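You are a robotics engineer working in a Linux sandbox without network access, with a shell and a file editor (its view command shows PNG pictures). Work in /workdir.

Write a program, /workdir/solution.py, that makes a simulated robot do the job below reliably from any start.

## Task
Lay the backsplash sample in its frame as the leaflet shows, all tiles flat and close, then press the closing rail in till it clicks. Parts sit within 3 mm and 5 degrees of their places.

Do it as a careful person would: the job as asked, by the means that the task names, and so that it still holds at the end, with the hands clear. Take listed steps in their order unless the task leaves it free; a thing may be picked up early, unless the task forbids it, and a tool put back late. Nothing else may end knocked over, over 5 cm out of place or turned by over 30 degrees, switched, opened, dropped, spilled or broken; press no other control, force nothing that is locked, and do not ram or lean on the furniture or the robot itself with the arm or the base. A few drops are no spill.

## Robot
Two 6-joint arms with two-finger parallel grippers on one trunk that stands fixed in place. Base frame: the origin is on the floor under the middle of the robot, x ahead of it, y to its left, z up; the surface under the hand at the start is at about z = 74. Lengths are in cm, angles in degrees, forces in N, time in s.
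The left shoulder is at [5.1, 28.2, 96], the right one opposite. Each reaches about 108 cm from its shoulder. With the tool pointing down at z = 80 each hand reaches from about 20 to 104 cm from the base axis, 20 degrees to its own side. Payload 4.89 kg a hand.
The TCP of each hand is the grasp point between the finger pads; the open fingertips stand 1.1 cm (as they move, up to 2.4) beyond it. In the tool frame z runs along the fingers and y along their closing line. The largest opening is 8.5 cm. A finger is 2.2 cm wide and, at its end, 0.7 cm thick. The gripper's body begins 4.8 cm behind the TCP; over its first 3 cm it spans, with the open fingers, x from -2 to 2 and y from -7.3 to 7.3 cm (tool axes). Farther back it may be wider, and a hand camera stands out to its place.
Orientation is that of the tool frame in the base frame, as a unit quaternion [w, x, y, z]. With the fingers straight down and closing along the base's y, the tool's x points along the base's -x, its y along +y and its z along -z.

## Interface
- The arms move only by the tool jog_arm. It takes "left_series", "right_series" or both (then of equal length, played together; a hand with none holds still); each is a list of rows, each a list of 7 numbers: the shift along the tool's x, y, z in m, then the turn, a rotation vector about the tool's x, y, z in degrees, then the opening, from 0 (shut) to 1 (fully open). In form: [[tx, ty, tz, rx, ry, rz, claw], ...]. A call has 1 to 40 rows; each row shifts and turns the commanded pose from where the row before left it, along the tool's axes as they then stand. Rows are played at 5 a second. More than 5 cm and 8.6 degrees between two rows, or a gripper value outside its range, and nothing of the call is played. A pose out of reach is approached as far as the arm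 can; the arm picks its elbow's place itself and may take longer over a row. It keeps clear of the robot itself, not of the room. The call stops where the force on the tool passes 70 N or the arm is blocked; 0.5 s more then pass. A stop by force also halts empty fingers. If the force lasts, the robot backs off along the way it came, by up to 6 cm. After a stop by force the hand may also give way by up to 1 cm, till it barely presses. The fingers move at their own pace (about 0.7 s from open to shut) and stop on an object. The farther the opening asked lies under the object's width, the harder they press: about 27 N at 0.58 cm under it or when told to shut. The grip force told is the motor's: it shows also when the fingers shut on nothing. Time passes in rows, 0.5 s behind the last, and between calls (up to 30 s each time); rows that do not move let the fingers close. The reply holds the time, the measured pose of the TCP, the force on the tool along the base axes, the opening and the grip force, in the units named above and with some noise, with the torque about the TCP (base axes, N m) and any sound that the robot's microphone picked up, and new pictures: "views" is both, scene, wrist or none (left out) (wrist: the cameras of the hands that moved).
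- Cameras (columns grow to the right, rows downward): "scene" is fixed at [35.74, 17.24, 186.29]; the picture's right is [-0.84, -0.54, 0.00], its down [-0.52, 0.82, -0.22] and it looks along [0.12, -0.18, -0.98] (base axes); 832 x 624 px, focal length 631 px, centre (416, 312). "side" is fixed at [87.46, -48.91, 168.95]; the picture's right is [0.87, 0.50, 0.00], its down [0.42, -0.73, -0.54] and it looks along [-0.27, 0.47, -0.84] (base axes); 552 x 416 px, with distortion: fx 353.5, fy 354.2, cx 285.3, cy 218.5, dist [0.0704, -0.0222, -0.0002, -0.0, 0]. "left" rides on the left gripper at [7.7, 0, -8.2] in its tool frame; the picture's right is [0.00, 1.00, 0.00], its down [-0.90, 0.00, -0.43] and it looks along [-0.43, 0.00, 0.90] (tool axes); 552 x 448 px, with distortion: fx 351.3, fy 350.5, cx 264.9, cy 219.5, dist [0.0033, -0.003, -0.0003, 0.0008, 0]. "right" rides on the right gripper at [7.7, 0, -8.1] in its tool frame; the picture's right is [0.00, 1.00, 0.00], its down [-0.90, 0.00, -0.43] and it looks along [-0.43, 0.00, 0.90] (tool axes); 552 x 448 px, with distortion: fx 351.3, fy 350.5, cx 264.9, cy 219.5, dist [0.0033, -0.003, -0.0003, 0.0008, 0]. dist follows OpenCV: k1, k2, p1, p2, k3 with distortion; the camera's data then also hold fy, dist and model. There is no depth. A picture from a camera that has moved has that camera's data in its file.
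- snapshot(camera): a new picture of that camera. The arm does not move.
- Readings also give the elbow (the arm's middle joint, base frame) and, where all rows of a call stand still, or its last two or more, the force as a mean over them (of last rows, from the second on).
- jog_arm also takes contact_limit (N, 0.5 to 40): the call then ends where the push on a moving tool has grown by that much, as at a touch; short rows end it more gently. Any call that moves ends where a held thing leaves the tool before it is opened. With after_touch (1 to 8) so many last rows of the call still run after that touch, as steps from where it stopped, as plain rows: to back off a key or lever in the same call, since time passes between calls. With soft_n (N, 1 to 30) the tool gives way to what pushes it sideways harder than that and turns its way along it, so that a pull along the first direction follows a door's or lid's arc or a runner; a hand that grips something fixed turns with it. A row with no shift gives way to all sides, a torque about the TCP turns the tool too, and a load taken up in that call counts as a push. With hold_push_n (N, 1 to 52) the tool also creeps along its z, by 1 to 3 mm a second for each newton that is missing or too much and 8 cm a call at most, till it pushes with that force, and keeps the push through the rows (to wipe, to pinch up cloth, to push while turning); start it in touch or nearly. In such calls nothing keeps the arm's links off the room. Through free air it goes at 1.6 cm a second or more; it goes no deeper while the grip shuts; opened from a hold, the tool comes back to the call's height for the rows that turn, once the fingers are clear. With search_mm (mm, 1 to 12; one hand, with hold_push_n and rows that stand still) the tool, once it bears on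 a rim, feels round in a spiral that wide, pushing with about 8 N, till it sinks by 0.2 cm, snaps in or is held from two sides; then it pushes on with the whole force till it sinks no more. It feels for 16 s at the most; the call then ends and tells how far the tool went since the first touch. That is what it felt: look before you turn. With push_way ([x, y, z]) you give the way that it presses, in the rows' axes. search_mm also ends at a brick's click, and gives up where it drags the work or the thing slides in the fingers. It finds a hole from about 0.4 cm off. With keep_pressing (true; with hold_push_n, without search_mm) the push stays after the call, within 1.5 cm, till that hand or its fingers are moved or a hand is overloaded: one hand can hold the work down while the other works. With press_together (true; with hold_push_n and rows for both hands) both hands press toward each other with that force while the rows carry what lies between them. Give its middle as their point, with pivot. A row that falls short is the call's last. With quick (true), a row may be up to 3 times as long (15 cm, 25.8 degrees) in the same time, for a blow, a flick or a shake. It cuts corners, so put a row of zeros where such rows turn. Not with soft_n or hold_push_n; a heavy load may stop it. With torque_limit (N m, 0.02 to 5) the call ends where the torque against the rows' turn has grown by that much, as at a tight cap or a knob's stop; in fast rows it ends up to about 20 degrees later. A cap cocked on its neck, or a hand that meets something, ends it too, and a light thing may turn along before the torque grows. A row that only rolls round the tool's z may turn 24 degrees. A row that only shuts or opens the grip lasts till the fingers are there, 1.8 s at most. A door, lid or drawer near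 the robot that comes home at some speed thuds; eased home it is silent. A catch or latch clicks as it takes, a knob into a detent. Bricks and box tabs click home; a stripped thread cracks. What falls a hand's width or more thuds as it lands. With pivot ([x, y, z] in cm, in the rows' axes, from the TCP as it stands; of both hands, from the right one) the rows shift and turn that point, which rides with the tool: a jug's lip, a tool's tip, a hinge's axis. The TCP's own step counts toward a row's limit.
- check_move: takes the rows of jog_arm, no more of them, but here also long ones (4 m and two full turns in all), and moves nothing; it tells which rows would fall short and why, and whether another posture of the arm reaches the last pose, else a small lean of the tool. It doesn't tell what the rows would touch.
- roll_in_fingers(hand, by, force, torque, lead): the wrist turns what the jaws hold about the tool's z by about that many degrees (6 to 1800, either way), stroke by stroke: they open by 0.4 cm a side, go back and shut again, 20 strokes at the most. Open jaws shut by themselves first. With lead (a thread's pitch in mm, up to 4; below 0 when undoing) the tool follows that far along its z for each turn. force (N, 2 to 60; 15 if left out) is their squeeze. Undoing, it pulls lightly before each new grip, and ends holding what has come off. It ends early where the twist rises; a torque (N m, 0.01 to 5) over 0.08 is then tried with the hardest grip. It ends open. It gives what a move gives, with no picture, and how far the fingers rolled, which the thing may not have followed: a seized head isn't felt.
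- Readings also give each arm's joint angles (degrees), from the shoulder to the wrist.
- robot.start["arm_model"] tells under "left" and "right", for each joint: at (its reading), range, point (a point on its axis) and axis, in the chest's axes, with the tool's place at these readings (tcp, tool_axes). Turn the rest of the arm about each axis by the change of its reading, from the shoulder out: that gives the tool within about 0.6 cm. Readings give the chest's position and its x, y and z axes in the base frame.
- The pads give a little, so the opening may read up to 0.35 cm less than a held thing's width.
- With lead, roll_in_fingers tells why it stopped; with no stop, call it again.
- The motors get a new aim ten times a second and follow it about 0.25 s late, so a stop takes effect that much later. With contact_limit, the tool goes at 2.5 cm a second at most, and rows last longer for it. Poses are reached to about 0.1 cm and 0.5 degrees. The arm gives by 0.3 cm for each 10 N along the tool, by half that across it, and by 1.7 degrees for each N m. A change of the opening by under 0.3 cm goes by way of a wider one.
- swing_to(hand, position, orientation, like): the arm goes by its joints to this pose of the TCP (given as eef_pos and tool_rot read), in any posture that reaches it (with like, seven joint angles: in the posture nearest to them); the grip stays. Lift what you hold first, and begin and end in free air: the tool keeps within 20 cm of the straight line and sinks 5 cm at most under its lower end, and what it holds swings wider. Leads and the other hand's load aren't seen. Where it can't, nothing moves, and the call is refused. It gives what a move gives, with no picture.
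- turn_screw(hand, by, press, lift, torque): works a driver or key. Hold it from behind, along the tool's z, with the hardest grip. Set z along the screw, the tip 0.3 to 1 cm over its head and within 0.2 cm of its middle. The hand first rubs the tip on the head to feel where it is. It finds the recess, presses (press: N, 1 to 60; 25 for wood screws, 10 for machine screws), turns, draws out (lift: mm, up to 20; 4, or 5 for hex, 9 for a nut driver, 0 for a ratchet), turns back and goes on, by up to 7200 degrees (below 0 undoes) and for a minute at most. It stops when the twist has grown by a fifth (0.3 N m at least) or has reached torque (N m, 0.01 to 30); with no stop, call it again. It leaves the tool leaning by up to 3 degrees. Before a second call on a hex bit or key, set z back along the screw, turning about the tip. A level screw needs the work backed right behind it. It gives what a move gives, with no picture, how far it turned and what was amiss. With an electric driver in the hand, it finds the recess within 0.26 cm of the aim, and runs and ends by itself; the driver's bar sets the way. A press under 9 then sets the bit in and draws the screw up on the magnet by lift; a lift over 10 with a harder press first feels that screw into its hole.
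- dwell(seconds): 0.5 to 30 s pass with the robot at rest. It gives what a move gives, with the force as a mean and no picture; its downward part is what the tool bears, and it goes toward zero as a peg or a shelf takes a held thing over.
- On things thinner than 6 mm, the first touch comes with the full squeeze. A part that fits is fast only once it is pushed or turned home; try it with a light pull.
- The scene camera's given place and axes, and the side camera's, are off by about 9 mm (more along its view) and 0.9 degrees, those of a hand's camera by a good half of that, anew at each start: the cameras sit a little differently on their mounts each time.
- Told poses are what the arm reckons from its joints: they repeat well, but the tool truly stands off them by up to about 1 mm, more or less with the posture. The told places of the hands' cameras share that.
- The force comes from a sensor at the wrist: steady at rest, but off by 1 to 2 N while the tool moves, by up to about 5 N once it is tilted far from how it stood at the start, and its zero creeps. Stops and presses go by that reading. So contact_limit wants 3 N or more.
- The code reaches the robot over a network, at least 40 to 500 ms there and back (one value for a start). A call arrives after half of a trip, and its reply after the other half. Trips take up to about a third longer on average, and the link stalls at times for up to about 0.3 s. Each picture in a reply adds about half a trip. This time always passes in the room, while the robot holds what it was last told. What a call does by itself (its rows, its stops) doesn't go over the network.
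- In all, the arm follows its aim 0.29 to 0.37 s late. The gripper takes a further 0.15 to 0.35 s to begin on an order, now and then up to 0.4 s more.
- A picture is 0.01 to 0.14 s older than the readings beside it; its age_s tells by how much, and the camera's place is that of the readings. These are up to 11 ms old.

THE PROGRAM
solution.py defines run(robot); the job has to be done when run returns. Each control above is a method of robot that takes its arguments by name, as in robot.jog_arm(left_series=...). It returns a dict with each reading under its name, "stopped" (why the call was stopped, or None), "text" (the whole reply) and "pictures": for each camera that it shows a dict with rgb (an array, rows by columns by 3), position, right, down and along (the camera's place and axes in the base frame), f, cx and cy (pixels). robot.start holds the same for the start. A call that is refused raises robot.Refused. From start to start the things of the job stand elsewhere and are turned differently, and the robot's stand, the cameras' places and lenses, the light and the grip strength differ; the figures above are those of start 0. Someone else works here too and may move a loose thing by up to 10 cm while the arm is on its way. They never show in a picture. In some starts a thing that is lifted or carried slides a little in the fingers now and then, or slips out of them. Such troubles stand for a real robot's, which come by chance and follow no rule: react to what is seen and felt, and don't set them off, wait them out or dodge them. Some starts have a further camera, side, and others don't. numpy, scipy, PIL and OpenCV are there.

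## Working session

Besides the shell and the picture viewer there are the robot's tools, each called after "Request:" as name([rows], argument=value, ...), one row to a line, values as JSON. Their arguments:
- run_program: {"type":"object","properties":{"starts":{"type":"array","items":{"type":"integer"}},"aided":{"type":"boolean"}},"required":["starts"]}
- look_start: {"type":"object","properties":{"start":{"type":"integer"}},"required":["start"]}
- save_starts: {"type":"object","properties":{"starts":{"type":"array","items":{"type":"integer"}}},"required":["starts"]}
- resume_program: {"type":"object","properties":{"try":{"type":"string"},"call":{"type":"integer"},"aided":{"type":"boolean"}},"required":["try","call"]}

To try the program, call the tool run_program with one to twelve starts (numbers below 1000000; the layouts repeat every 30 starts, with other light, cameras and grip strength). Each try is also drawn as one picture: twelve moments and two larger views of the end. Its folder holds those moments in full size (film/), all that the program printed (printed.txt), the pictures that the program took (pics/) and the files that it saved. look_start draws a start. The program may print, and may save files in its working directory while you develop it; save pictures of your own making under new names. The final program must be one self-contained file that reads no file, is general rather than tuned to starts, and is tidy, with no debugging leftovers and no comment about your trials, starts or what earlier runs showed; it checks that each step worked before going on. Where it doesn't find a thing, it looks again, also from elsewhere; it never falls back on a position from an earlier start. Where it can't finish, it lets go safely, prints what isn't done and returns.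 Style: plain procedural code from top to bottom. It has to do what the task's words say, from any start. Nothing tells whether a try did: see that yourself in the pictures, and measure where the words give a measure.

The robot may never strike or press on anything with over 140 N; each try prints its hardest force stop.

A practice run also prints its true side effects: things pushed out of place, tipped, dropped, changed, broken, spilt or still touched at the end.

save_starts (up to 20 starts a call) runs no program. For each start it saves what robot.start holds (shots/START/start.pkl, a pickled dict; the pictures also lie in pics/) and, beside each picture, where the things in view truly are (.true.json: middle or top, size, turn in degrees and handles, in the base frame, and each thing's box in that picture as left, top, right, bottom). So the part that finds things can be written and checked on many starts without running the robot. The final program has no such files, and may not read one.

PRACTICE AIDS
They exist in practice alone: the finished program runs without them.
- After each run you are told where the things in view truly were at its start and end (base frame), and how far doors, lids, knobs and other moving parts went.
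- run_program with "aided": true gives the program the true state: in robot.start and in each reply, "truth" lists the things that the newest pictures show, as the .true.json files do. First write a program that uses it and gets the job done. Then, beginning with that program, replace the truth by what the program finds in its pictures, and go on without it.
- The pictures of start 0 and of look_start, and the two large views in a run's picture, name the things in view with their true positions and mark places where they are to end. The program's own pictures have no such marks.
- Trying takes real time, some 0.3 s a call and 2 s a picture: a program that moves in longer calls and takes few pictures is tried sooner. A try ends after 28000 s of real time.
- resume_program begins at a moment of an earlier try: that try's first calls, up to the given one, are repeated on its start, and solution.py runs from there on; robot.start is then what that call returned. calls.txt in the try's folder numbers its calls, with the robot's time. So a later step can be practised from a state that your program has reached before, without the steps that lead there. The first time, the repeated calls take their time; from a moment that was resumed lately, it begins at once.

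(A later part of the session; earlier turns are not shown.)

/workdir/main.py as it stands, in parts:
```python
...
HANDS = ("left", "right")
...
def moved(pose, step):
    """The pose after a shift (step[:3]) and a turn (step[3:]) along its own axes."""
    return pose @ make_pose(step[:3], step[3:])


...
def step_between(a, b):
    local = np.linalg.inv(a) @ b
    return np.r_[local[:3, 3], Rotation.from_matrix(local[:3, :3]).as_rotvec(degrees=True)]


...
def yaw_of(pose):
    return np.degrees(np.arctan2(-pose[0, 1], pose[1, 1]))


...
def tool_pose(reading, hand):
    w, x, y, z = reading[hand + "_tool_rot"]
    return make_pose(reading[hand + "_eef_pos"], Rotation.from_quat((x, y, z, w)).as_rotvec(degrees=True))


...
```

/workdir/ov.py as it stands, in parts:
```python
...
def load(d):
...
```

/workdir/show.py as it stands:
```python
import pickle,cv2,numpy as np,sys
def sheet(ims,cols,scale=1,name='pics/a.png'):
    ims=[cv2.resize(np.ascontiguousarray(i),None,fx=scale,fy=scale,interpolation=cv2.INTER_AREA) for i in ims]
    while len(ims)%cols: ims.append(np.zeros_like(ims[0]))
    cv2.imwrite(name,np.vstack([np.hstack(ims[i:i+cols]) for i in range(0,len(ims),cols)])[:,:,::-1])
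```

```bash
cd /workdir; cat runs/012_start*/notes.txt | cut -c1-230; cat > cl.py <<'EOF'
from ov import *
calls,notes,T,view=load(sys.argv[1])
for i in range(int(sys.argv[2]),min(int(sys.argv[3])+1,len(calls))):
    c=calls[i]; k=[k for k in c['kw'] if 'series' in k][0]; h=k[:-7]
    extra=[l for l in c['text'].split('\n') if not re.match(r'(t:|left|right|chest)',l)]
    print(i,c['t'],h[0],len(c['kw'][k]),{a:b for a,b in c['kw'].items() if a not in(k,'views')} or '',c[h+'_eef_pos'],'y%.1f'%yaw_of(tool_pose(c,h)),'F',c[h+'_wrist_force'],'w',c[h+'_width'],c[h+'_grip_force'],'PIC' if c['pictures'] else '',c['stopped'] or '',' '.join(extra) if not c['stopped'] else '')
EOF
python cl.py 012_start20 39 77; python ov.py 012_start6,012_start20 'held|frame|check|black' 4 0.8
```

```text
#34 t67 survey
#36 t74 refit stone [ 0.04  0.01 -0.13] sup 0.89 1:25/25 3:25/25 5:14/14 6:3/11
#42 t87 held stone [ 0.04 -0.15 -0.23 -0.   -0.92 -0.25] sup 0.71 1:12/21 3:22/23 5:22/23 6:3/17 10:1/1 11:1/1
#42 t87 frame [-0.01 -0.    0.01  0.  ] sup 0.95 4:60/62 9:1/1 12:26/29 15:29/29 16:10/10 21:2/2 27:5/7 28:50/54 31:53/54
#43 t88 home 0.9 [ 0.01  0.02 -0.    0.27 -0.04 -0.09]
#44 t90 home 0.45 [-0.03 -0.01 -0.04 -0.38 -0.02 -0.16]
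#45 t90 home 0.0 [-0.04 -0.02 -0.04  0.27 -0.04  0.4 ]
#46 t92 home 0.0 [-0.04 -0.01  0.01 -0.38 -0.02 -0.08]
#47 t92 home 0.0 [ 0.06  0.05 -0.    0.27 -0.04 -0.09]
#48 t94 home 0.0 [-0.04  0.06 -0.02 -0.38 -0.02 -0.16]
#49 t94 home 0.0 [ 0.07 -0.08  0.04  0.27 -0.04 -0.16]
#50 t96 home 0.0 [-0.05  0.05  0.01  0.27 -0.04  0.32]
#51 t96 home 0.0 [ 0.06  0.01 -0.07 -0.38 -0.02 -0.16]
#53 t101 landed [ 0.04 -0.02  0.43  0.05 -0.03 -0.  ] stopped in row 15 (left hand): the force on the tool changed by as much as was asked; the commanded pose now lies on the row's line, as far along as the tool got [-0.5, -0.7, 0
#55 t104 held stone [ 0.21  0.04 -0.15  0.04 -2.24 -0.39] sup 0.79 1:10/21 3:23/23 5:19/24 6:17/17 10:0/1 11:0/1
#55 t104 frame [-0.03 -0.01  0.02  0.  ] sup 0.81 4:63/63 9:1/1 12:25/29 15:30/30 16:10/10 21:2/2 27:4/8 28:53/54 31:11/55 40:23/23
#56 t105 home 0.9 [-0.01  0.03  0.    0.23  0.23  0.09]
#57 t106 home 0.45 [-0.03  0.01  0.03  0.23  0.23  0.17]
#58 t107 home 0.0 [ 0.04 -0.13 -0.02 -0.43 -0.24  0.19]
#59 t108 home 0.0 [ 0.03  0.02 -0.03  0.04 -0.25 -0.31]
#60 t109 home 0.0 [-0.03  0.03  0.05  0.23  0.23  0.17]
#61 t110 home 0.0 [-0.02  0.03 -0.02  0.23  0.23  0.17]
#62 t114 landed [-0.01  0.01  0.4   0.03 -0.    0.09] stopped in row 14 (left hand): the force on the tool changed by as much as was asked; the commanded pose now lies on the row's line, as far along as the tool got [0.2, 0.4, -0.
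#64 t117 held stone [ 0.17 -0.01  0.04  0.03  0.52  0.24] sup 0.81 1:9/21 3:24/24 5:21/24 6:17/17 10:0/1 11:0/1
#64 t117 frame [0.03 0.02 0.02 0.07] sup 0.84 4:62/63 9:1/1 12:24/29 15:30/30 16:10/10 21:2/2 27:6/8 28:30/54 31:43/55 40:22/22 45:2/2
#65 t118 home 0.9 [-0.05  0.03  0.08  0.   -0.05 -0.3 ]
#66 t119 home 0.45 [ 0.06 -0.02  0.07  0.   -0.05 -0.3 ]
#67 t120 home 0.0 [-0.05 -0.   -0.04  0.02 -0.05  0.27]
#68 t121 home 0.0 [ 0.01 -0.02  0.01  0.02 -0.05  0.27]
#69 t122 home 0.0 [-0.   -0.02 -0.03  0.01 -0.05 -0.21]
#70 t126 landed [ 0.03 -0.01  0.35 -0.01 -0.05 -0.21] stopped in row 14 (left hand): the force on the tool changed by as much as was asked; the commanded pose now lies on the row's line, as far along as the tool got [-0.3, 0.1, -0
#72 t128 held stone [ 0.12 -0.01  0.04  0.    0.39  0.17] sup 0.84 1:13/20 3:23/24 5:20/24 6:17/17 10:0/1 11:0/1
#72 t128 frame [ 0.   -0.   -0.   -0.05] sup 0.95 4:62/63 9:1/1 12:27/29 15:31/31 16:10/10 21:2/2 27:4/8 28:55/55 31:48/54 40:22/22 45:2/2
#73 t130 home 0.9 [-0.02 -0.01  0.05  0.01  0.33  0.  ]
#74 t131 home 0.45 [-0.02 -0.01  0.   -0.09 -0.23 -0.08]
#75 t132 home 0.0 [-0.02 -0.01 -0.04 -0.09 -0.23 -0.08]
#76 t135 landed [-0.07  0.02  0.35  0.09 -0.23  0.  ] stopped in row 13 (left hand): the force on the tool changed by as much as was asked; the commanded pose now lies on the row's line, as far along as the tool got [-0.5, -0.5, 0
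#34 t75 survey
#36 t80 refit stone [-0.01  0.   -0.11] sup 1.00 1:24/24 3:24/24 5:13/13 6:11/11
#42 t92 held stone [ 0.12 -0.04 -0.16 -0.01  1.93  0.04] sup 0.83 1:11/21 3:22/22 5:21/21 6:13/17
#42 t92 frame [-0.12  0.01  0.04 -0.02] sup 0.77 4:60/60 9:1/1 12:21/27 15:26/27 16:8/9 21:1/1 27:5/7 28:52/52 31:3/52 40:22/22
#43 t94 home 0.9 [ 0.02  0.02  0.08 -0.03 -0.1   0.06]
#44 t95 home 0.45 [ 0.04  0.02 -0.04 -0.03 -0.1   0.06]
#45 t96 home 0.0 [-0.01  0.02  0.02 -0.03 -0.1  -0.02]
#46 t100 landed [ 0.08 -0.01 -0.01  0.04  0.23 -0.02] stopped in row 17 (left hand): the force on the tool changed by as much as was asked; the commanded pose now lies on the row's line, as far along as the tool got [0.1, 0.8, 0.3
#48 t105 nudged [-0.04 -1.76  0.07] stopped in row 11 (left hand): the force on the tool changed by as much as was asked; the commanded pose now lies on the row's line, as far along as the tool got [-0.3, -1.1, -1.2]
#53 t117 pushed [ 1.13 -0.   -0.11  0.   -0.23  0.2 ] stopped in row 8 (left hand): the force on the tool changed by as much as was asked; the commanded pose now lies on the row's line, as far along as the tool got [0.1, 0.5, -0.2
#56 t121 frame [ 0.07 -0.07  0.01 -0.01] sup 0.96 12:6/10 15:26/26 29:34/35 30:41/41 40:10/10 45:1/1
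#56 t121 check stone [-0.   -0.19 -0.55] sup 0.53 0:22/23 3:2/22
#58 t124 refit stone [-0.06  0.04 -0.02] sup 0.94 1:24/24 3:24/24 5:13/13 6:7/11
#64 t137 held stone [-0.11 -0.04 -0.16  0.05  0.18 -0.25] sup 0.99 1:19/19 3:20/21 5:22/22 6:16/16 11:1/1
#64 t137 frame [ 0.02 -0.03  0.   -0.  ] sup 0.94 5:64/65 11:1/1 12:12/14 15:23/26 17:9/9 23:1/1 39:7/7 41:53/57 42:53/58
#65 t138 home 0.9 [ 0.11 -0.04 -0.09  0.03  0.1   0.19]
#66 t139 home 0.45 [ 0.01 -0.01  0.02  0.03  0.1   0.19]
#67 t140 home 0.0 [-0.   -0.02  0.03  0.03  0.1  -0.29]
#68 t142 home 0.0 [ 0.    0.05 -0.03  0.05 -0.38  0.03]
#69 t143 home 0.0 [-0.01  0.04  0.02  0.04 -0.22  0.03]
#70 t144 home 0.0 [-0.01 -0.05 -0.02  0.03  0.26  0.03]
#71 t145 home 0.0 [-0.03  0.05  0.03  0.03  0.26  0.03]
#72 t146 home 0.0 [-0.02 -0.07 -0.03  0.04 -0.22  0.03]
#73 t147 home 0.0 [ 0.09  0.06  0.04  0.04 -0.22  0.03]
#75 t151 landed [-0.02 -0.07  1.06 -0.11  0.18  0.03] stopped in row 8 (left hand): the force on the tool changed by as much as was asked; the commanded pose now lies on the row's line, as far along as the tool got [-0.5, 2.0, 0.4
#77 t154 held stone [ 0.    0.   -0.    0.04  0.02 -0.01] sup 0.99 1:19/19 3:20/21 5:21/21 6:16/16 11:1/1
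#77 t154 frame [-0.02 -0.    0.    0.05] sup 0.75 5:64/64 11:1/1 12:12/14 15:26/26 17:1/9 23:1/1 39:7/7 41:8/56 42:57/57
#78 t155 home 0.9 [-0.05  0.   -0.03 -0.25  0.04 -0.04]
#79 t156 home 0.45 [-0.02 -0.01  0.   -0.25  0.04 -0.04]
#80 t158 home 0.0 [ 0.03  0.01  0.04  0.16 -0.03 -0.04]
#81 t162 landed [-0.04  0.02 -0.15 -0.08  0.05 -0.04] stopped in row 17 (left hand): the force on the tool changed by as much as was asked; the commanded pose now lies on the row's line, as far along as the tool got [0.1, 0.1, -0.
#86 t174 pushed [ 0.38 -0.04 -0.08  0.   -0.    0.13] stopped in row 13 (left hand): the force on the tool changed by as much as was asked; the commanded pose now lies on the row's line, as far along as the tool got [-0.2, 0.5, -0
#89 t179 frame [-0.04 -0.49 -0.01 -0.  ] sup 0.83 15:19/26 18:0/2 27:0/3 29:6/10 40:31/35 43:42/42
#89 t179 check stone [ 0.04  0.19 -0.14] sup 1.00 0:24/24 6:1/1
#92 t187 refit black [ 0.02 -0.06  0.51] sup 0.87 1:25/32 3:32/32 4:3/3 7:0/2
39 81.8 l 6  [54.39, 21.99, 81.37] y57.9 F [-0.6, -0.6, -1.9] w 4.96 21.0   
40 86.4 l 19  [68.45, 5.74, 81.32] y-93.3 F [-0.6, -0.1, -1.6] w 4.96 21.7   
41 87.4 l 1  [68.45, 5.75, 81.33] y-93.2 F [-1.0, -0.1, -2.5] w 4.96 21.5 PIC  
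42 88.5 l 1  [68.26, 5.74, 80.48] y-93.2 F [0.0, 0.3, -1.5] w 4.96 21.7   
43 89.5 l 1  [68.3, 5.78, 79.99] y-93.2 F [0.5, -0.2, -2.4] w 4.96 21.6   
44 90.5 l 1  [68.31, 5.79, 79.54] y-92.7 F [-0.8, -1.0, -1.5] w 4.96 21.8   
45 91.5 l 1  [68.3, 5.79, 79.59] y-93.2 F [-0.5, -0.5, -1.5] w 4.96 21.7   
46 92.5 l 1  [68.23, 5.69, 79.58] y-93.2 F [0.2, -0.6, -1.7] w 4.96 22.0   
47 93.5 l 1  [68.23, 5.79, 79.56] y-93.2 F [-0.2, -0.4, -1.1] w 4.96 21.8   
48 94.5 l 1  [68.36, 5.68, 79.62] y-93.2 F [-0.4, -0.3, -1.6] w 4.96 21.9   
49 95.5 l 1  [68.24, 5.8, 79.59] y-92.8 F [-0.7, 0.1, -1.9] w 4.96 21.6   
50 96.5 l 1  [68.27, 5.69, 79.51] y-93.2 F [0.1, -0.7, -1.6] w 4.96 21.3   
51 97.5 l 1  [68.34, 5.79, 79.64] y-93.2 F [-0.8, -0.2, -2.6] w 4.96 21.7   
52 101.1 l 17 {'contact_limit': 4.0} [68.31, 5.79, 78.44] y-93.1 F [-0.5, -0.7, 0.1] w 4.96 21.6  stopped in row 15 (left hand): the force on the tool changed by as much as was asked; the commanded pose now lies on the row's line, as far along as the tool got 
53 103.1 l 6  [68.29, 5.71, 81.59] y-93.1 F [-0.4, -0.8, -1.7] w 4.96 22.0   
54 104.1 l 1  [68.3, 5.71, 81.59] y-93.1 F [-0.4, -0.9, -2.0] w 4.96 22.1 PIC  
55 105.3 l 1  [68.28, 5.7, 80.66] y-92.6 F [-0.2, -0.4, -1.0] w 4.96 21.5   
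56 106.3 l 1  [68.3, 5.72, 80.24] y-92.5 F [0.2, 0.2, -1.4] w 4.96 21.9   
57 107.3 l 1  [68.43, 5.64, 79.74] y-92.5 F [-0.2, 0.6, -0.8] w 4.96 21.3   
58 108.2 l 1  [68.28, 5.65, 79.73] y-93.0 F [0.8, -0.3, -1.2] w 4.96 21.3   
59 109.3 l 1  [68.28, 5.72, 79.81] y-92.5 F [0.5, 0.4, -2.0] w 4.96 22.4   
60 110.3 l 1  [68.28, 5.7, 79.74] y-92.5 F [0.3, 0.4, -2.3] w 4.96 21.3   
61 113.7 l 17 {'contact_limit': 4.0} [68.3, 5.67, 78.59] y-92.6 F [0.2, 0.4, -0.2] w 4.96 21.6  stopped in row 14 (left hand): the force on the tool changed by as much as was asked; the commanded pose now lies on the row's line, as far along as the tool got 
62 115.7 l 6  [68.28, 5.69, 81.91] y-93.2 F [0.5, -0.8, -2.3] w 4.96 21.7   
63 116.7 l 1  [68.27, 5.69, 81.89] y-93.2 F [0.0, -0.8, -2.1] w 4.96 21.7 PIC  
64 118.0 l 2  [68.27, 5.52, 80.71] y-93.2 F [0.1, -0.2, -1.9] w 4.96 22.1   
65 119.0 l 1  [68.31, 5.41, 80.25] y-93.2 F [-0.5, 0.4, -2.1] w 4.96 22.2   
66 120.0 l 1  [68.3, 5.52, 79.69] y-92.6 F [-0.2, -0.3, -1.7] w 4.96 21.6   
67 121.0 l 1  [68.32, 5.46, 79.74] y-92.6 F [-0.3, -0.2, -1.8] w 4.96 21.6   
68 122.0 l 1  [68.32, 5.47, 79.7] y-93.1 F [-0.2, -0.2, -2.0] w 4.96 21.4   
69 125.5 l 17 {'contact_limit': 4.0} [68.31, 5.5, 78.51] y-93.1 F [-0.3, 0.1, -0.3] w 4.96 21.5  stopped in row 14 (left hand): the force on the tool changed by as much as was asked; the commanded pose now lies on the row's line, as far along as the tool got 
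70 127.5 l 6  [68.31, 5.53, 81.83] y-93.1 F [-0.3, -0.1, -1.9] w 4.96 21.9   
71 128.5 l 1  [68.31, 5.53, 81.82] y-93.1 F [-0.2, 0.6, -1.3] w 4.96 21.7 PIC  
72 129.8 l 2  [68.29, 5.35, 80.63] y-93.1 F [0.2, -0.3, -1.7] w 4.96 21.0   
73 130.8 l 1  [68.29, 5.35, 80.13] y-93.2 F [-0.5, -1.1, -1.7] w 4.96 21.1   
74 131.9 l 1  [68.29, 5.35, 79.64] y-93.2 F [-0.3, -0.4, -1.4] w 4.96 21.4   
75 135.2 l 17 {'contact_limit': 4.0} [68.26, 5.25, 78.46] y-93.1 F [-0.5, -0.5, 0.3] w 4.96 21.9  stopped in row 13 (left hand): the force on the tool changed by as much as was asked; the commanded pose now lies on the row's line, as far along as the tool got 
76 137.2 l 6  [68.24, 5.36, 81.73] y-93.1 F [0.0, 0.0, -2.8] w 4.96 22.1   
77 141.1 l 15  [41.9, 46.11, 109.72] y-0.0 F [-0.1, -0.3, 0.0] w 8.53 0.0   
```

View /workdir/pics/a.png

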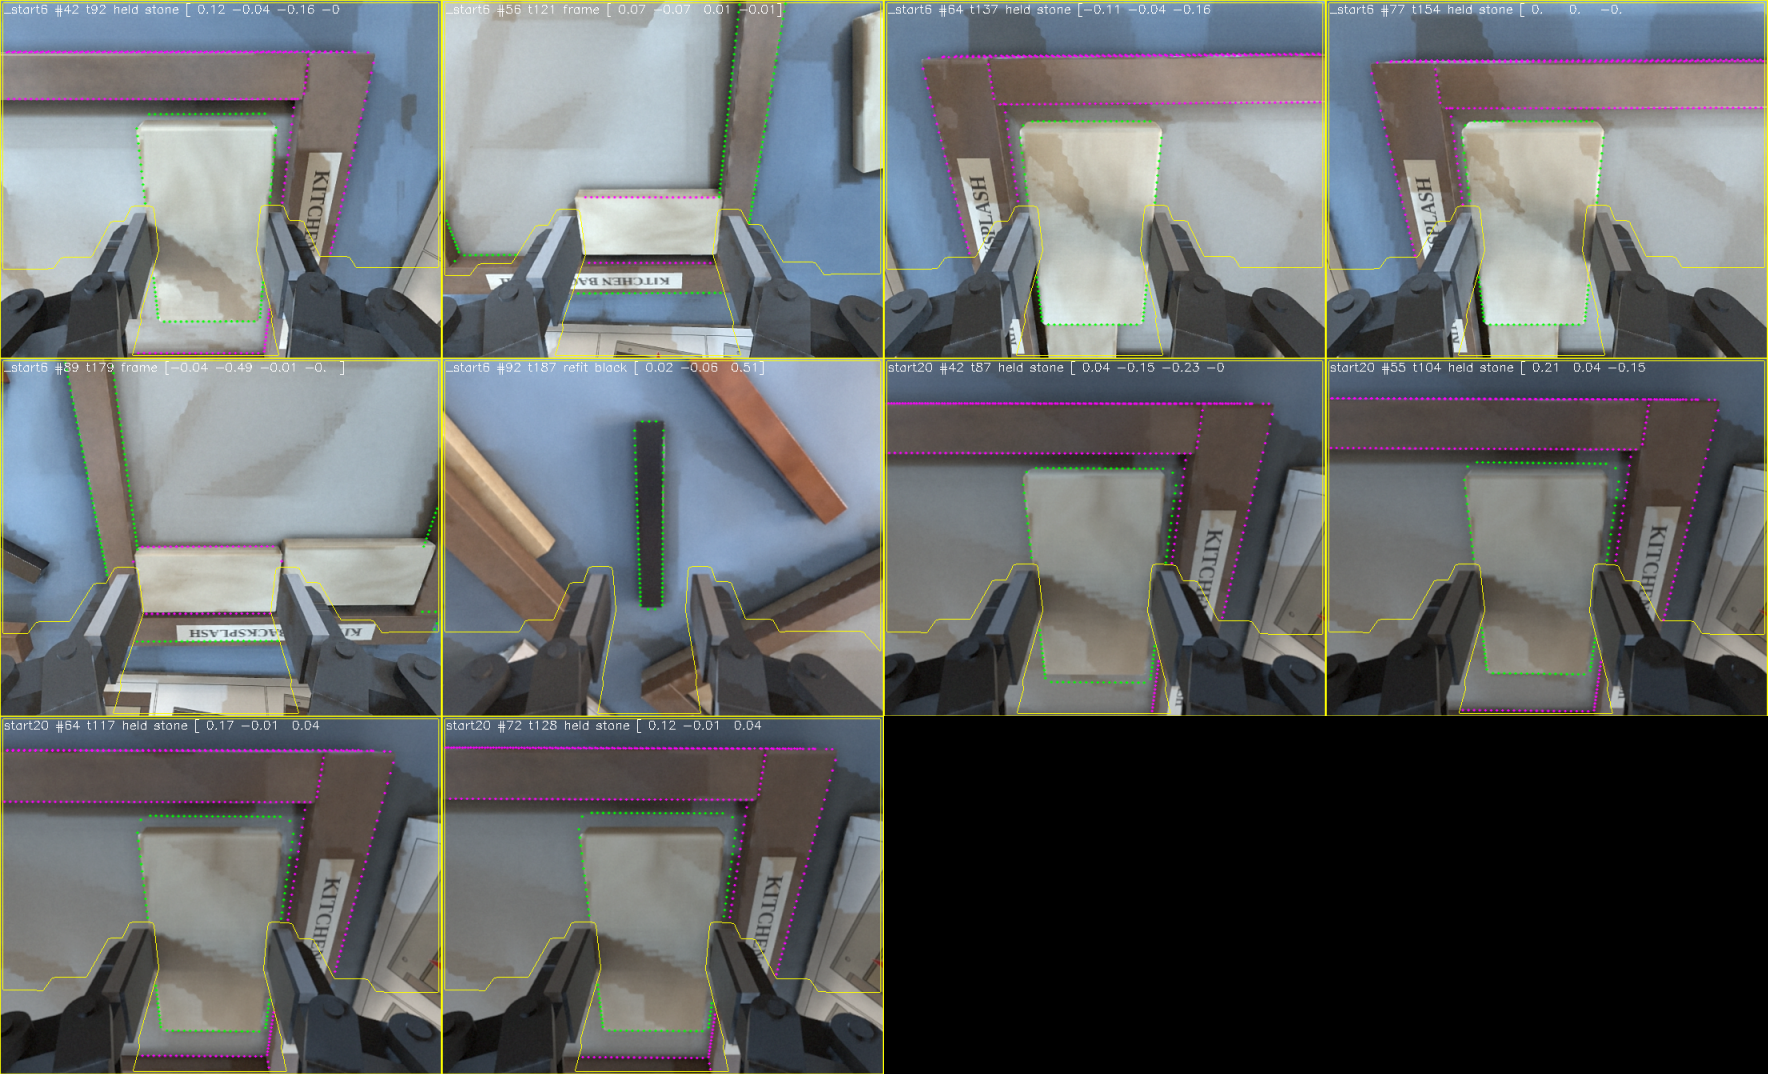

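```bash
cd /workdir && cat > t6.py <<'EOF'
from ov import *
def cmd(calls):
    aim={h:tool_pose(calls[0],h) for h in HANDS}; out={}
    for i,c in enumerate(calls[1:],1):
        k=[k for k in c['kw'] if 'series' in k][0]; h=k[:-7]
        for r in c['kw'][k]: aim[h]=moved(aim[h],np.array(r[:6])*(100,100,100,1,1,1))
        if c['stopped']: aim[h]=tool_pose(c,h)
        out[i]=(h,aim[h])
    return out
if __name__=='__main__':
    calls,notes,T,view=load(sys.argv[1]); A=cmd(calls); a,b=int(sys.argv[2]),int(sys.argv[3]); ref=A[a][1]
    for i in range(a,b+1):
        h,p=A[i]; c=calls[i]
        print(i,'cmd',step_between(ref,p),'got',step_between(ref,tool_pose(c,h)),'err',step_between(p,tool_pose(c,h)),c[h+'_joint angles'])
EOF
python t6.py 012_start20 41 51; python t6.py 012_start6 63 73;  python cl.py 012_start6 48 54; python cl.py 012_start6 81 98
```

```text
41 cmd [ 0.  0.  0. -0. -0. -0.] got [ 0.02  0.01  0.06 -0.08  0.08 -0.09] err [ 0.02  0.01  0.06 -0.08  0.08 -0.09] [19.5, 42.1, 0.0, 82.1, 124.3, 90.1, -73.7]
42 cmd [ 0.01 -0.16  0.91  0.   -0.92 -0.25] got [-0.   -0.18  0.91 -0.27 -0.88 -0.17] err [-0.01 -0.02  0.   -0.27  0.04  0.09] [19.2, 42.3, 0.0, 83.2, 126.1, 89.2, -74.0]
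43 cmd [ 0.02 -0.14  1.36  0.22 -0.95 -0.32] got [ 0.04 -0.14  1.4   0.38 -0.9  -0.09] err [ 0.02 -0.    0.04  0.16  0.05  0.23] [19.1, 42.9, 0.0, 82.9, 125.8, 89.0, -74.1]
44 cmd [-0.   -0.15  1.77 -0.08 -0.96 -0.45] got [ 0.05 -0.13  1.85 -0.27 -0.88 -0.66] err [ 0.05  0.02  0.08 -0.19  0.08 -0.2 ] [19.2, 43.1, 0.0, 83.4, 127.1, 89.2, -73.5]
45 cmd [-0.03 -0.17  1.74  0.13 -0.99 -0.13] got [ 0.05 -0.14  1.8   0.38 -0.9  -0.17] err [ 0.08  0.03  0.06  0.24  0.09 -0.04] [19.1, 43.2, 0.0, 83.0, 126.2, 89.0, -74.1]
46 cmd [-0.06 -0.18  1.74 -0.17 -1.01 -0.19] got [-0.06 -0.21  1.81 -0.27 -0.88 -0.17] err [ 0.01 -0.03  0.07 -0.1   0.12  0.03] [19.3, 43.1, 0.0, 83.5, 127.1, 89.2, -73.9]
47 cmd [-0.01 -0.14  1.74  0.05 -1.03 -0.26] got [ 0.04 -0.21  1.83  0.38 -0.9  -0.09] err [ 0.06 -0.07  0.09  0.33  0.13  0.17] [19.1, 43.2, 0.0, 83.1, 126.3, 89.0, -74.1]
48 cmd [-0.04 -0.09  1.73 -0.25 -1.05 -0.39] got [-0.06 -0.08  1.77 -0.27 -0.88 -0.09] err [-0.02  0.02  0.05 -0.01  0.16  0.3 ] [19.2, 43.2, 0.0, 83.2, 126.9, 89.2, -74.0]
49 cmd [ 0.01 -0.16  1.76 -0.04 -1.08 -0.52] got [ 0.06 -0.2   1.8  -0.27 -0.88 -0.58] err [ 0.04 -0.05  0.04 -0.23  0.19 -0.05] [19.2, 43.0, 0.0, 83.5, 127.1, 89.2, -73.5]
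50 cmd [-0.02 -0.12  1.76  0.18 -1.11 -0.26] got [-0.05 -0.17  1.88  0.38 -0.9  -0.09] err [-0.03 -0.05  0.12  0.2   0.21  0.17] [19.2, 43.3, 0.0, 83.0, 126.2, 89.0, -74.0]
51 cmd [ 0.03 -0.11  1.7  -0.12 -1.12 -0.39] got [ 0.05 -0.1   1.75  0.38 -0.9  -0.09] err [0.02 0.01 0.05 0.5  0.22 0.3 ] [19.1, 43.2, 0.0, 82.9, 126.1, 89.0, -74.1]
63 cmd [ 0.  0.  0. -0.  0. -0.] got [-0.09  0.04  0.09 -0.08  0.08  0.05] err [-0.09  0.04  0.09 -0.08  0.08  0.05] [24.0, 46.3, 0.0, 74.3, 120.6, 89.9, 116.4]
64 cmd [ 0.12 -0.01  0.99 -0.05  0.18 -0.24] got [ 0.01  0.03  1.08 -0.08  0.08 -0.43] err [-0.11  0.04  0.09 -0.03 -0.1  -0.19] [24.1, 47.1, 0.0, 74.5, 121.6, 89.9, 117.0]
65 cmd [ 0.21 -0.04  1.36 -0.02  0.26 -0.09] got [ 0.12  0.01  1.42 -0.08  0.08 -0.43] err [-0.09  0.04  0.06 -0.06 -0.18 -0.34] [24.2, 47.4, 0.0, 74.4, 121.8, 89.9, 117.0]
66 cmd [ 0.21 -0.05  1.83  0.01  0.34  0.06] got [ 0.13  0.02  1.86 -0.08  0.08  0.05] err [-0.08  0.06  0.04 -0.09 -0.26 -0.01] [24.2, 47.7, 0.0, 74.5, 122.3, 89.9, 116.5]
67 cmd [ 0.21 -0.06  1.85  0.03  0.42 -0.17] got [ 0.12 -0.05  1.92 -0.09  0.57 -0.27] err [-0.09  0.01  0.08 -0.13  0.14 -0.1 ] [24.0, 47.8, 0.0, 74.6, 122.6, 89.5, 116.8]
68 cmd [ 0.21 -0.03  1.82  0.07  0.11 -0.15] got [ 0.13 -0.04  1.87 -0.09  0.4  -0.27] err [-0.08 -0.02  0.06 -0.16  0.29 -0.12] [24.0, 47.7, 0.0, 74.6, 122.5, 89.6, 116.8]
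69 cmd [ 0.2   0.    1.83  0.1  -0.06 -0.13] got [ 0.13  0.05  1.91 -0.08 -0.08 -0.27] err [-0.07  0.04  0.08 -0.18 -0.02 -0.14] [24.2, 47.8, 0.0, 74.5, 122.2, 90.1, 117.0]
70 cmd [ 0.19 -0.04  1.81  0.13  0.15 -0.1 ] got [ 0.15 -0.05  1.86 -0.08 -0.08 -0.27] err [-0.04 -0.01  0.05 -0.21 -0.23 -0.17] [24.2, 47.9, 0.0, 74.3, 122.0, 90.0, 116.9]
71 cmd [ 0.17 -0.    1.83  0.15  0.36 -0.08] got [ 0.14  0.07  1.92 -0.09  0.4  -0.27] err [-0.03  0.07  0.09 -0.24  0.05 -0.19] [24.1, 47.7, 0.0, 74.8, 122.6, 89.6, 116.8]
72 cmd [ 0.15 -0.06  1.8   0.19  0.18 -0.06] got [ 0.03 -0.07  1.85 -0.09  0.4  -0.27] err [-0.12 -0.01  0.05 -0.28  0.22 -0.22] [24.0, 47.7, 0.0, 74.7, 122.5, 89.6, 116.7]
73 cmd [ 0.23 -0.01  1.83  0.22  0.   -0.03] got [ 0.16  0.02  1.88 -0.08 -0.08 -0.27] err [-0.07  0.03  0.05 -0.3  -0.08 -0.24] [24.2, 47.8, 0.0, 74.5, 122.2, 90.0, 117.0]
48 107.2 l 4  [68.21, 9.32, 78.02] y-87.6 F [0.1, 0.1, -0.3] w 5.62 0.1   
49 108.8 l 3  [68.18, 9.31, 80.03] y-87.6 F [0.0, -0.2, -0.6] w 5.62 0.0   
50 112.1 l 12  [64.1, 9.33, 79.44] y2.4 F [0.2, 0.3, -0.2] w 6.2 0.0   
51 114.4 l 7 {'contact_limit': 5.0} [64.11, 9.34, 77.64] y2.3 F [0.3, 0.1, -0.1] w 6.2 0.2   
52 116.8 l 20 {'contact_limit': 4.0} [65.28, 9.39, 77.67] y2.3 F [0.1, 0.5, -0.2] w 6.2 0.1  stopped in row 8 (left hand): the force on the tool changed by as much as was asked; the commanded pose now lies on the row's line, as far along as the tool got 
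53 117.9 l 1  [64.83, 9.41, 77.63] y2.3 F [0.2, 0.0, -0.1] w 6.2 0.1   
54 119.8 l 5  [64.88, 9.42, 84.61] y2.3 F [0.0, 0.1, -0.8] w 6.2 0.1   
81 163.9 l 4  [68.6, -0.72, 77.7] y92.8 F [-0.1, 0.6, -0.4] w 5.62 0.0   
82 165.4 l 3  [68.59, -0.72, 79.71] y92.8 F [0.1, 0.4, -0.5] w 5.62 0.0   
83 168.8 l 12  [64.48, -0.84, 79.5] y2.3 F [0.0, 0.6, -0.2] w 6.2 0.1   
84 171.2 l 7 {'contact_limit': 5.0} [64.46, -0.85, 77.65] y2.4 F [-0.2, -0.1, 0.1] w 6.2 0.1   
85 174.5 l 21 {'contact_limit': 4.0} [66.36, -0.76, 77.65] y2.4 F [-0.2, 0.5, -0.2] w 6.2 0.1  stopped in row 13 (left hand): the force on the tool changed by as much as was asked; the commanded pose now lies on the row's line, as far along as the tool got 
86 175.7 l 1  [65.93, -0.73, 77.67] y2.4 F [0.3, 0.4, 0.1] w 6.2 0.1   
87 177.7 l 5  [65.92, -0.73, 84.63] y2.4 F [0.2, 0.1, -0.1] w 6.2 0.1   
88 178.8 l 1  [65.92, -0.74, 84.63] y2.4 F [-0.2, 0.5, -0.4] w 6.2 0.1 PIC  
89 182.9 l 15  [41.92, 46.05, 109.91] y0.2 F [0.3, 0.2, -0.5] w 8.5 0.0   
90 186.3 r 12  [67.22, -18.7, 83.72] y56.2 F [0.7, -1.2, -0.5] w 3.59 0.0   
91 187.4 r 1  [67.24, -18.72, 83.74] y56.2 F [1.3, -1.1, -0.2] w 3.59 0.1 PIC  
92 189.1 r 3  [67.26, -18.71, 78.89] y56.7 F [0.5, -1.2, 0.4] w 3.59 0.0   
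93 191.6 r 8 {'contact_limit': 5.0} [67.27, -18.69, 76.71] y56.7 F [1.1, -1.4, -0.1] w 3.59 0.0   
94 193.9 r 4  [67.26, -18.69, 76.71] y56.7 F [0.9, -1.3, 0.0] w 1.64 33.7   
95 196.1 r 6  [67.24, -18.71, 81.68] y56.7 F [0.6, -0.4, -0.3] w 0.0 26.4   
96 197.0 r 18  [67.25, -18.71, 81.68] y56.7 F [0.5, -0.9, -0.8] w 0.0 26.4  stopped in row 1 (right hand): the held thing left the tool; the commanded pose is now the measured one 
97 198.1 r 1  [67.25, -18.71, 81.69] y56.7 F [1.1, -1.3, -0.5] w 0.0 26.3 PIC  
98 202.0 r 14  [42.0, -46.01, 110.0] y0.0 F [0.8, -0.4, 0.5] w 8.5 0.1   
```

```bash
cd /workdir
ls runs/012_start6/film; python - <<'EOF'
from ov import *
calls,notes,T,view=load('012_start6')
print(calls[95]['text']); print([k for k in calls[95]])
a=view(91,notes[-1]['mounts'])['rgb']; b=view(97,notes[-1]['mounts'])['rgb']
sheet([(255*(x/255)**.6).astype('uint8') for x in (a,b)],2,1.5)
EOF
```

```text
00_0s.png
01_11s.png
02_28s.png
03_42s.png
04_65s.png
05_79s.png
06_100s.png
07_114s.png
08_136s.png
09_153s.png
10_183s.png
11_202s.png
t: 196.1
left_eef_pos: [41.92, 46.04, 109.9]
left_tool_rot: [0.0, -0.002, 1.0, -0.001]
left_wrist_force: [0.1, 0.5, -0.4]
left_wrist_torque: [-0.07, 0.03, 0.02]
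left_width: 8.5
left_grip_force: 0.2
left_joint angles: [-28.3, -21.5, 0.0, 113.6, 92.1, 89.9, -28.1]
left_elbow: [-7.41, 33.99, 135.48]
right_eef_pos: [67.24, -18.71, 81.68]
right_tool_rot: [-0.001, -0.475, 0.88, 0.0]
right_wrist_force: [0.6, -0.4, -0.3]
right_wrist_torque: [0.02, 0.09, -0.04]
right_width: 0.0
right_grip_force: 26.4
right_joint angles: [9.0, 34.5, 0.0, 95.3, 129.7, 90.0, -47.7]
right_elbow: [29.71, -37.5, 131.0]
right joints allow a turn about the tool's z of: [220.0, -120.0]
chest position: [0.0, -0.01, 95.98]
chest axes: [[1.0, 0.0, 0.0], [0.0, 1.0, 0.0], [0.0, 0.0, 1.0]]
['stopped', 'text', 't', 'left_eef_pos', 'left_tool_rot', 'left_wrist_force', 'left_wrist_torque', 'left_width', 'left_grip_force', 'left_joint angles', 'left_elbow', 'right_eef_pos', 'right_tool_rot', 'right_wrist_force', 'right_wrist_torque', 'right_width', 'right_grip_force', 'right_joint angles', 'right_elbow', "right joints allow a turn about the tool's z of", 'chest position', 'chest axes', 'truth', 'name', 'kw', 'pictures']
```

View /workdir/pics/a.png

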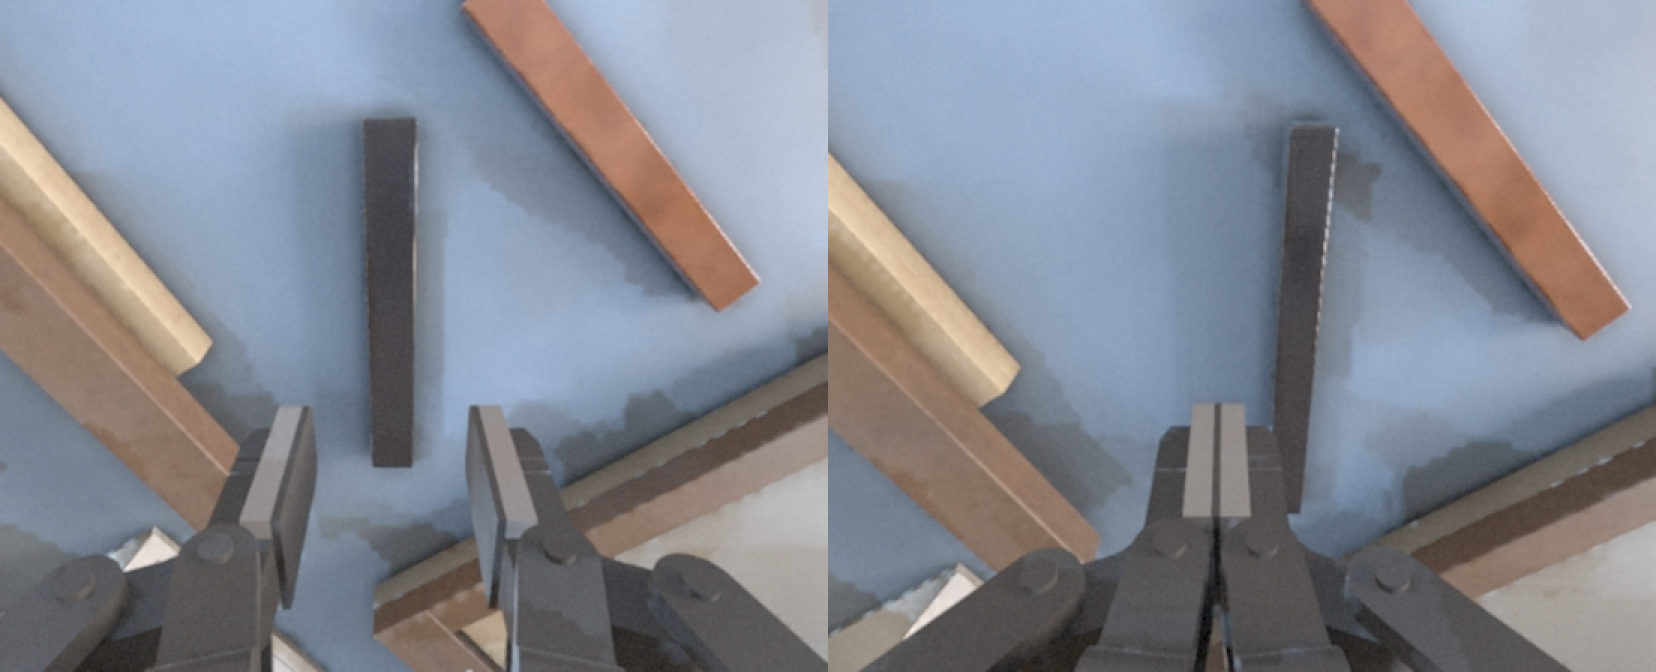

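```bash
cd /workdir && ls runs/004_start22/pics | grep png | tr '\n' ' '; python - <<'EOF'
import glob,cv2
from show import sheet
fs=[f for f in sorted(glob.glob('runs/004_start22/pics/*.png')) if '/000_' not in f]
ims=[]
for f in fs:
    im=cv2.imread(f)[:,:,::-1].copy(); cv2.putText(im,f[-13:],(5,30),0,1,(255,255,0),2); ims.append(cv2.resize(im,(552,448)))
sheet(ims,6,0.4)
EOF
```

```text
000_left.png 000_right.png 000_scene.png 000_side.png 002_right.png 003_right.png 005_right.png 006_right.png 007_right.png 009_right.png 010_right.png 011_right.png 013_right.png 015_right.png 017_right.png 018_right.png 
```

View /workdir/pics/a.png

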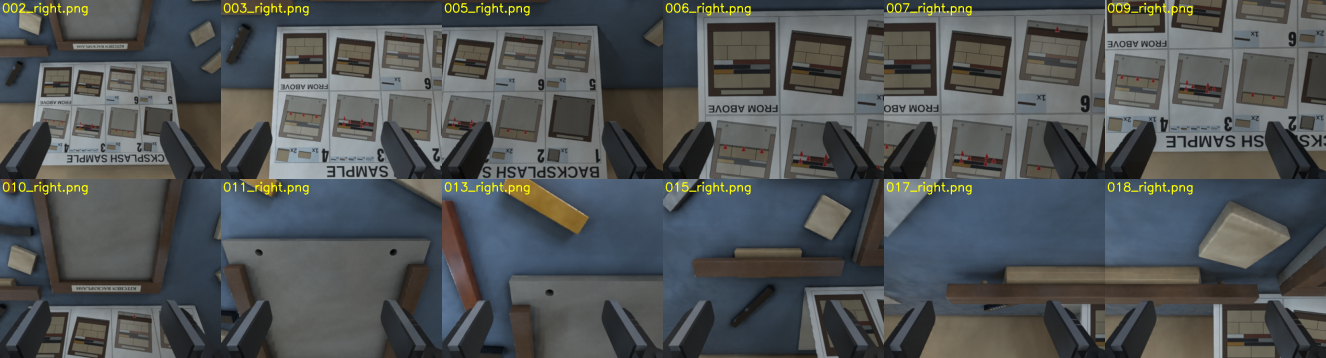

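```bash
cd /workdir && python - <<'EOF'
import cv2,numpy as np
im=cv2.imread('runs/004_start22/pics/006_right.png')[25:260,95:300]
a=cv2.resize((255*(im/255)**.6).astype('uint8'),None,fx=3.6,fy=3.6,interpolation=cv2.INTER_CUBIC)
b=[cv2.resize((255*(cv2.imread(f'runs/004_start22/pics/{n}_right.png')[170:350]/255)**.6).astype('uint8'),None,fx=1.55,fy=1.55,interpolation=cv2.INTER_CUBIC) for n in('015','017','018')]
b=np.vstack(b); h=min(len(a),len(b))
cv2.imwrite('pics/a.png',np.hstack([a[:h],b[:h]]))
EOF
```

```text
(no output)
```

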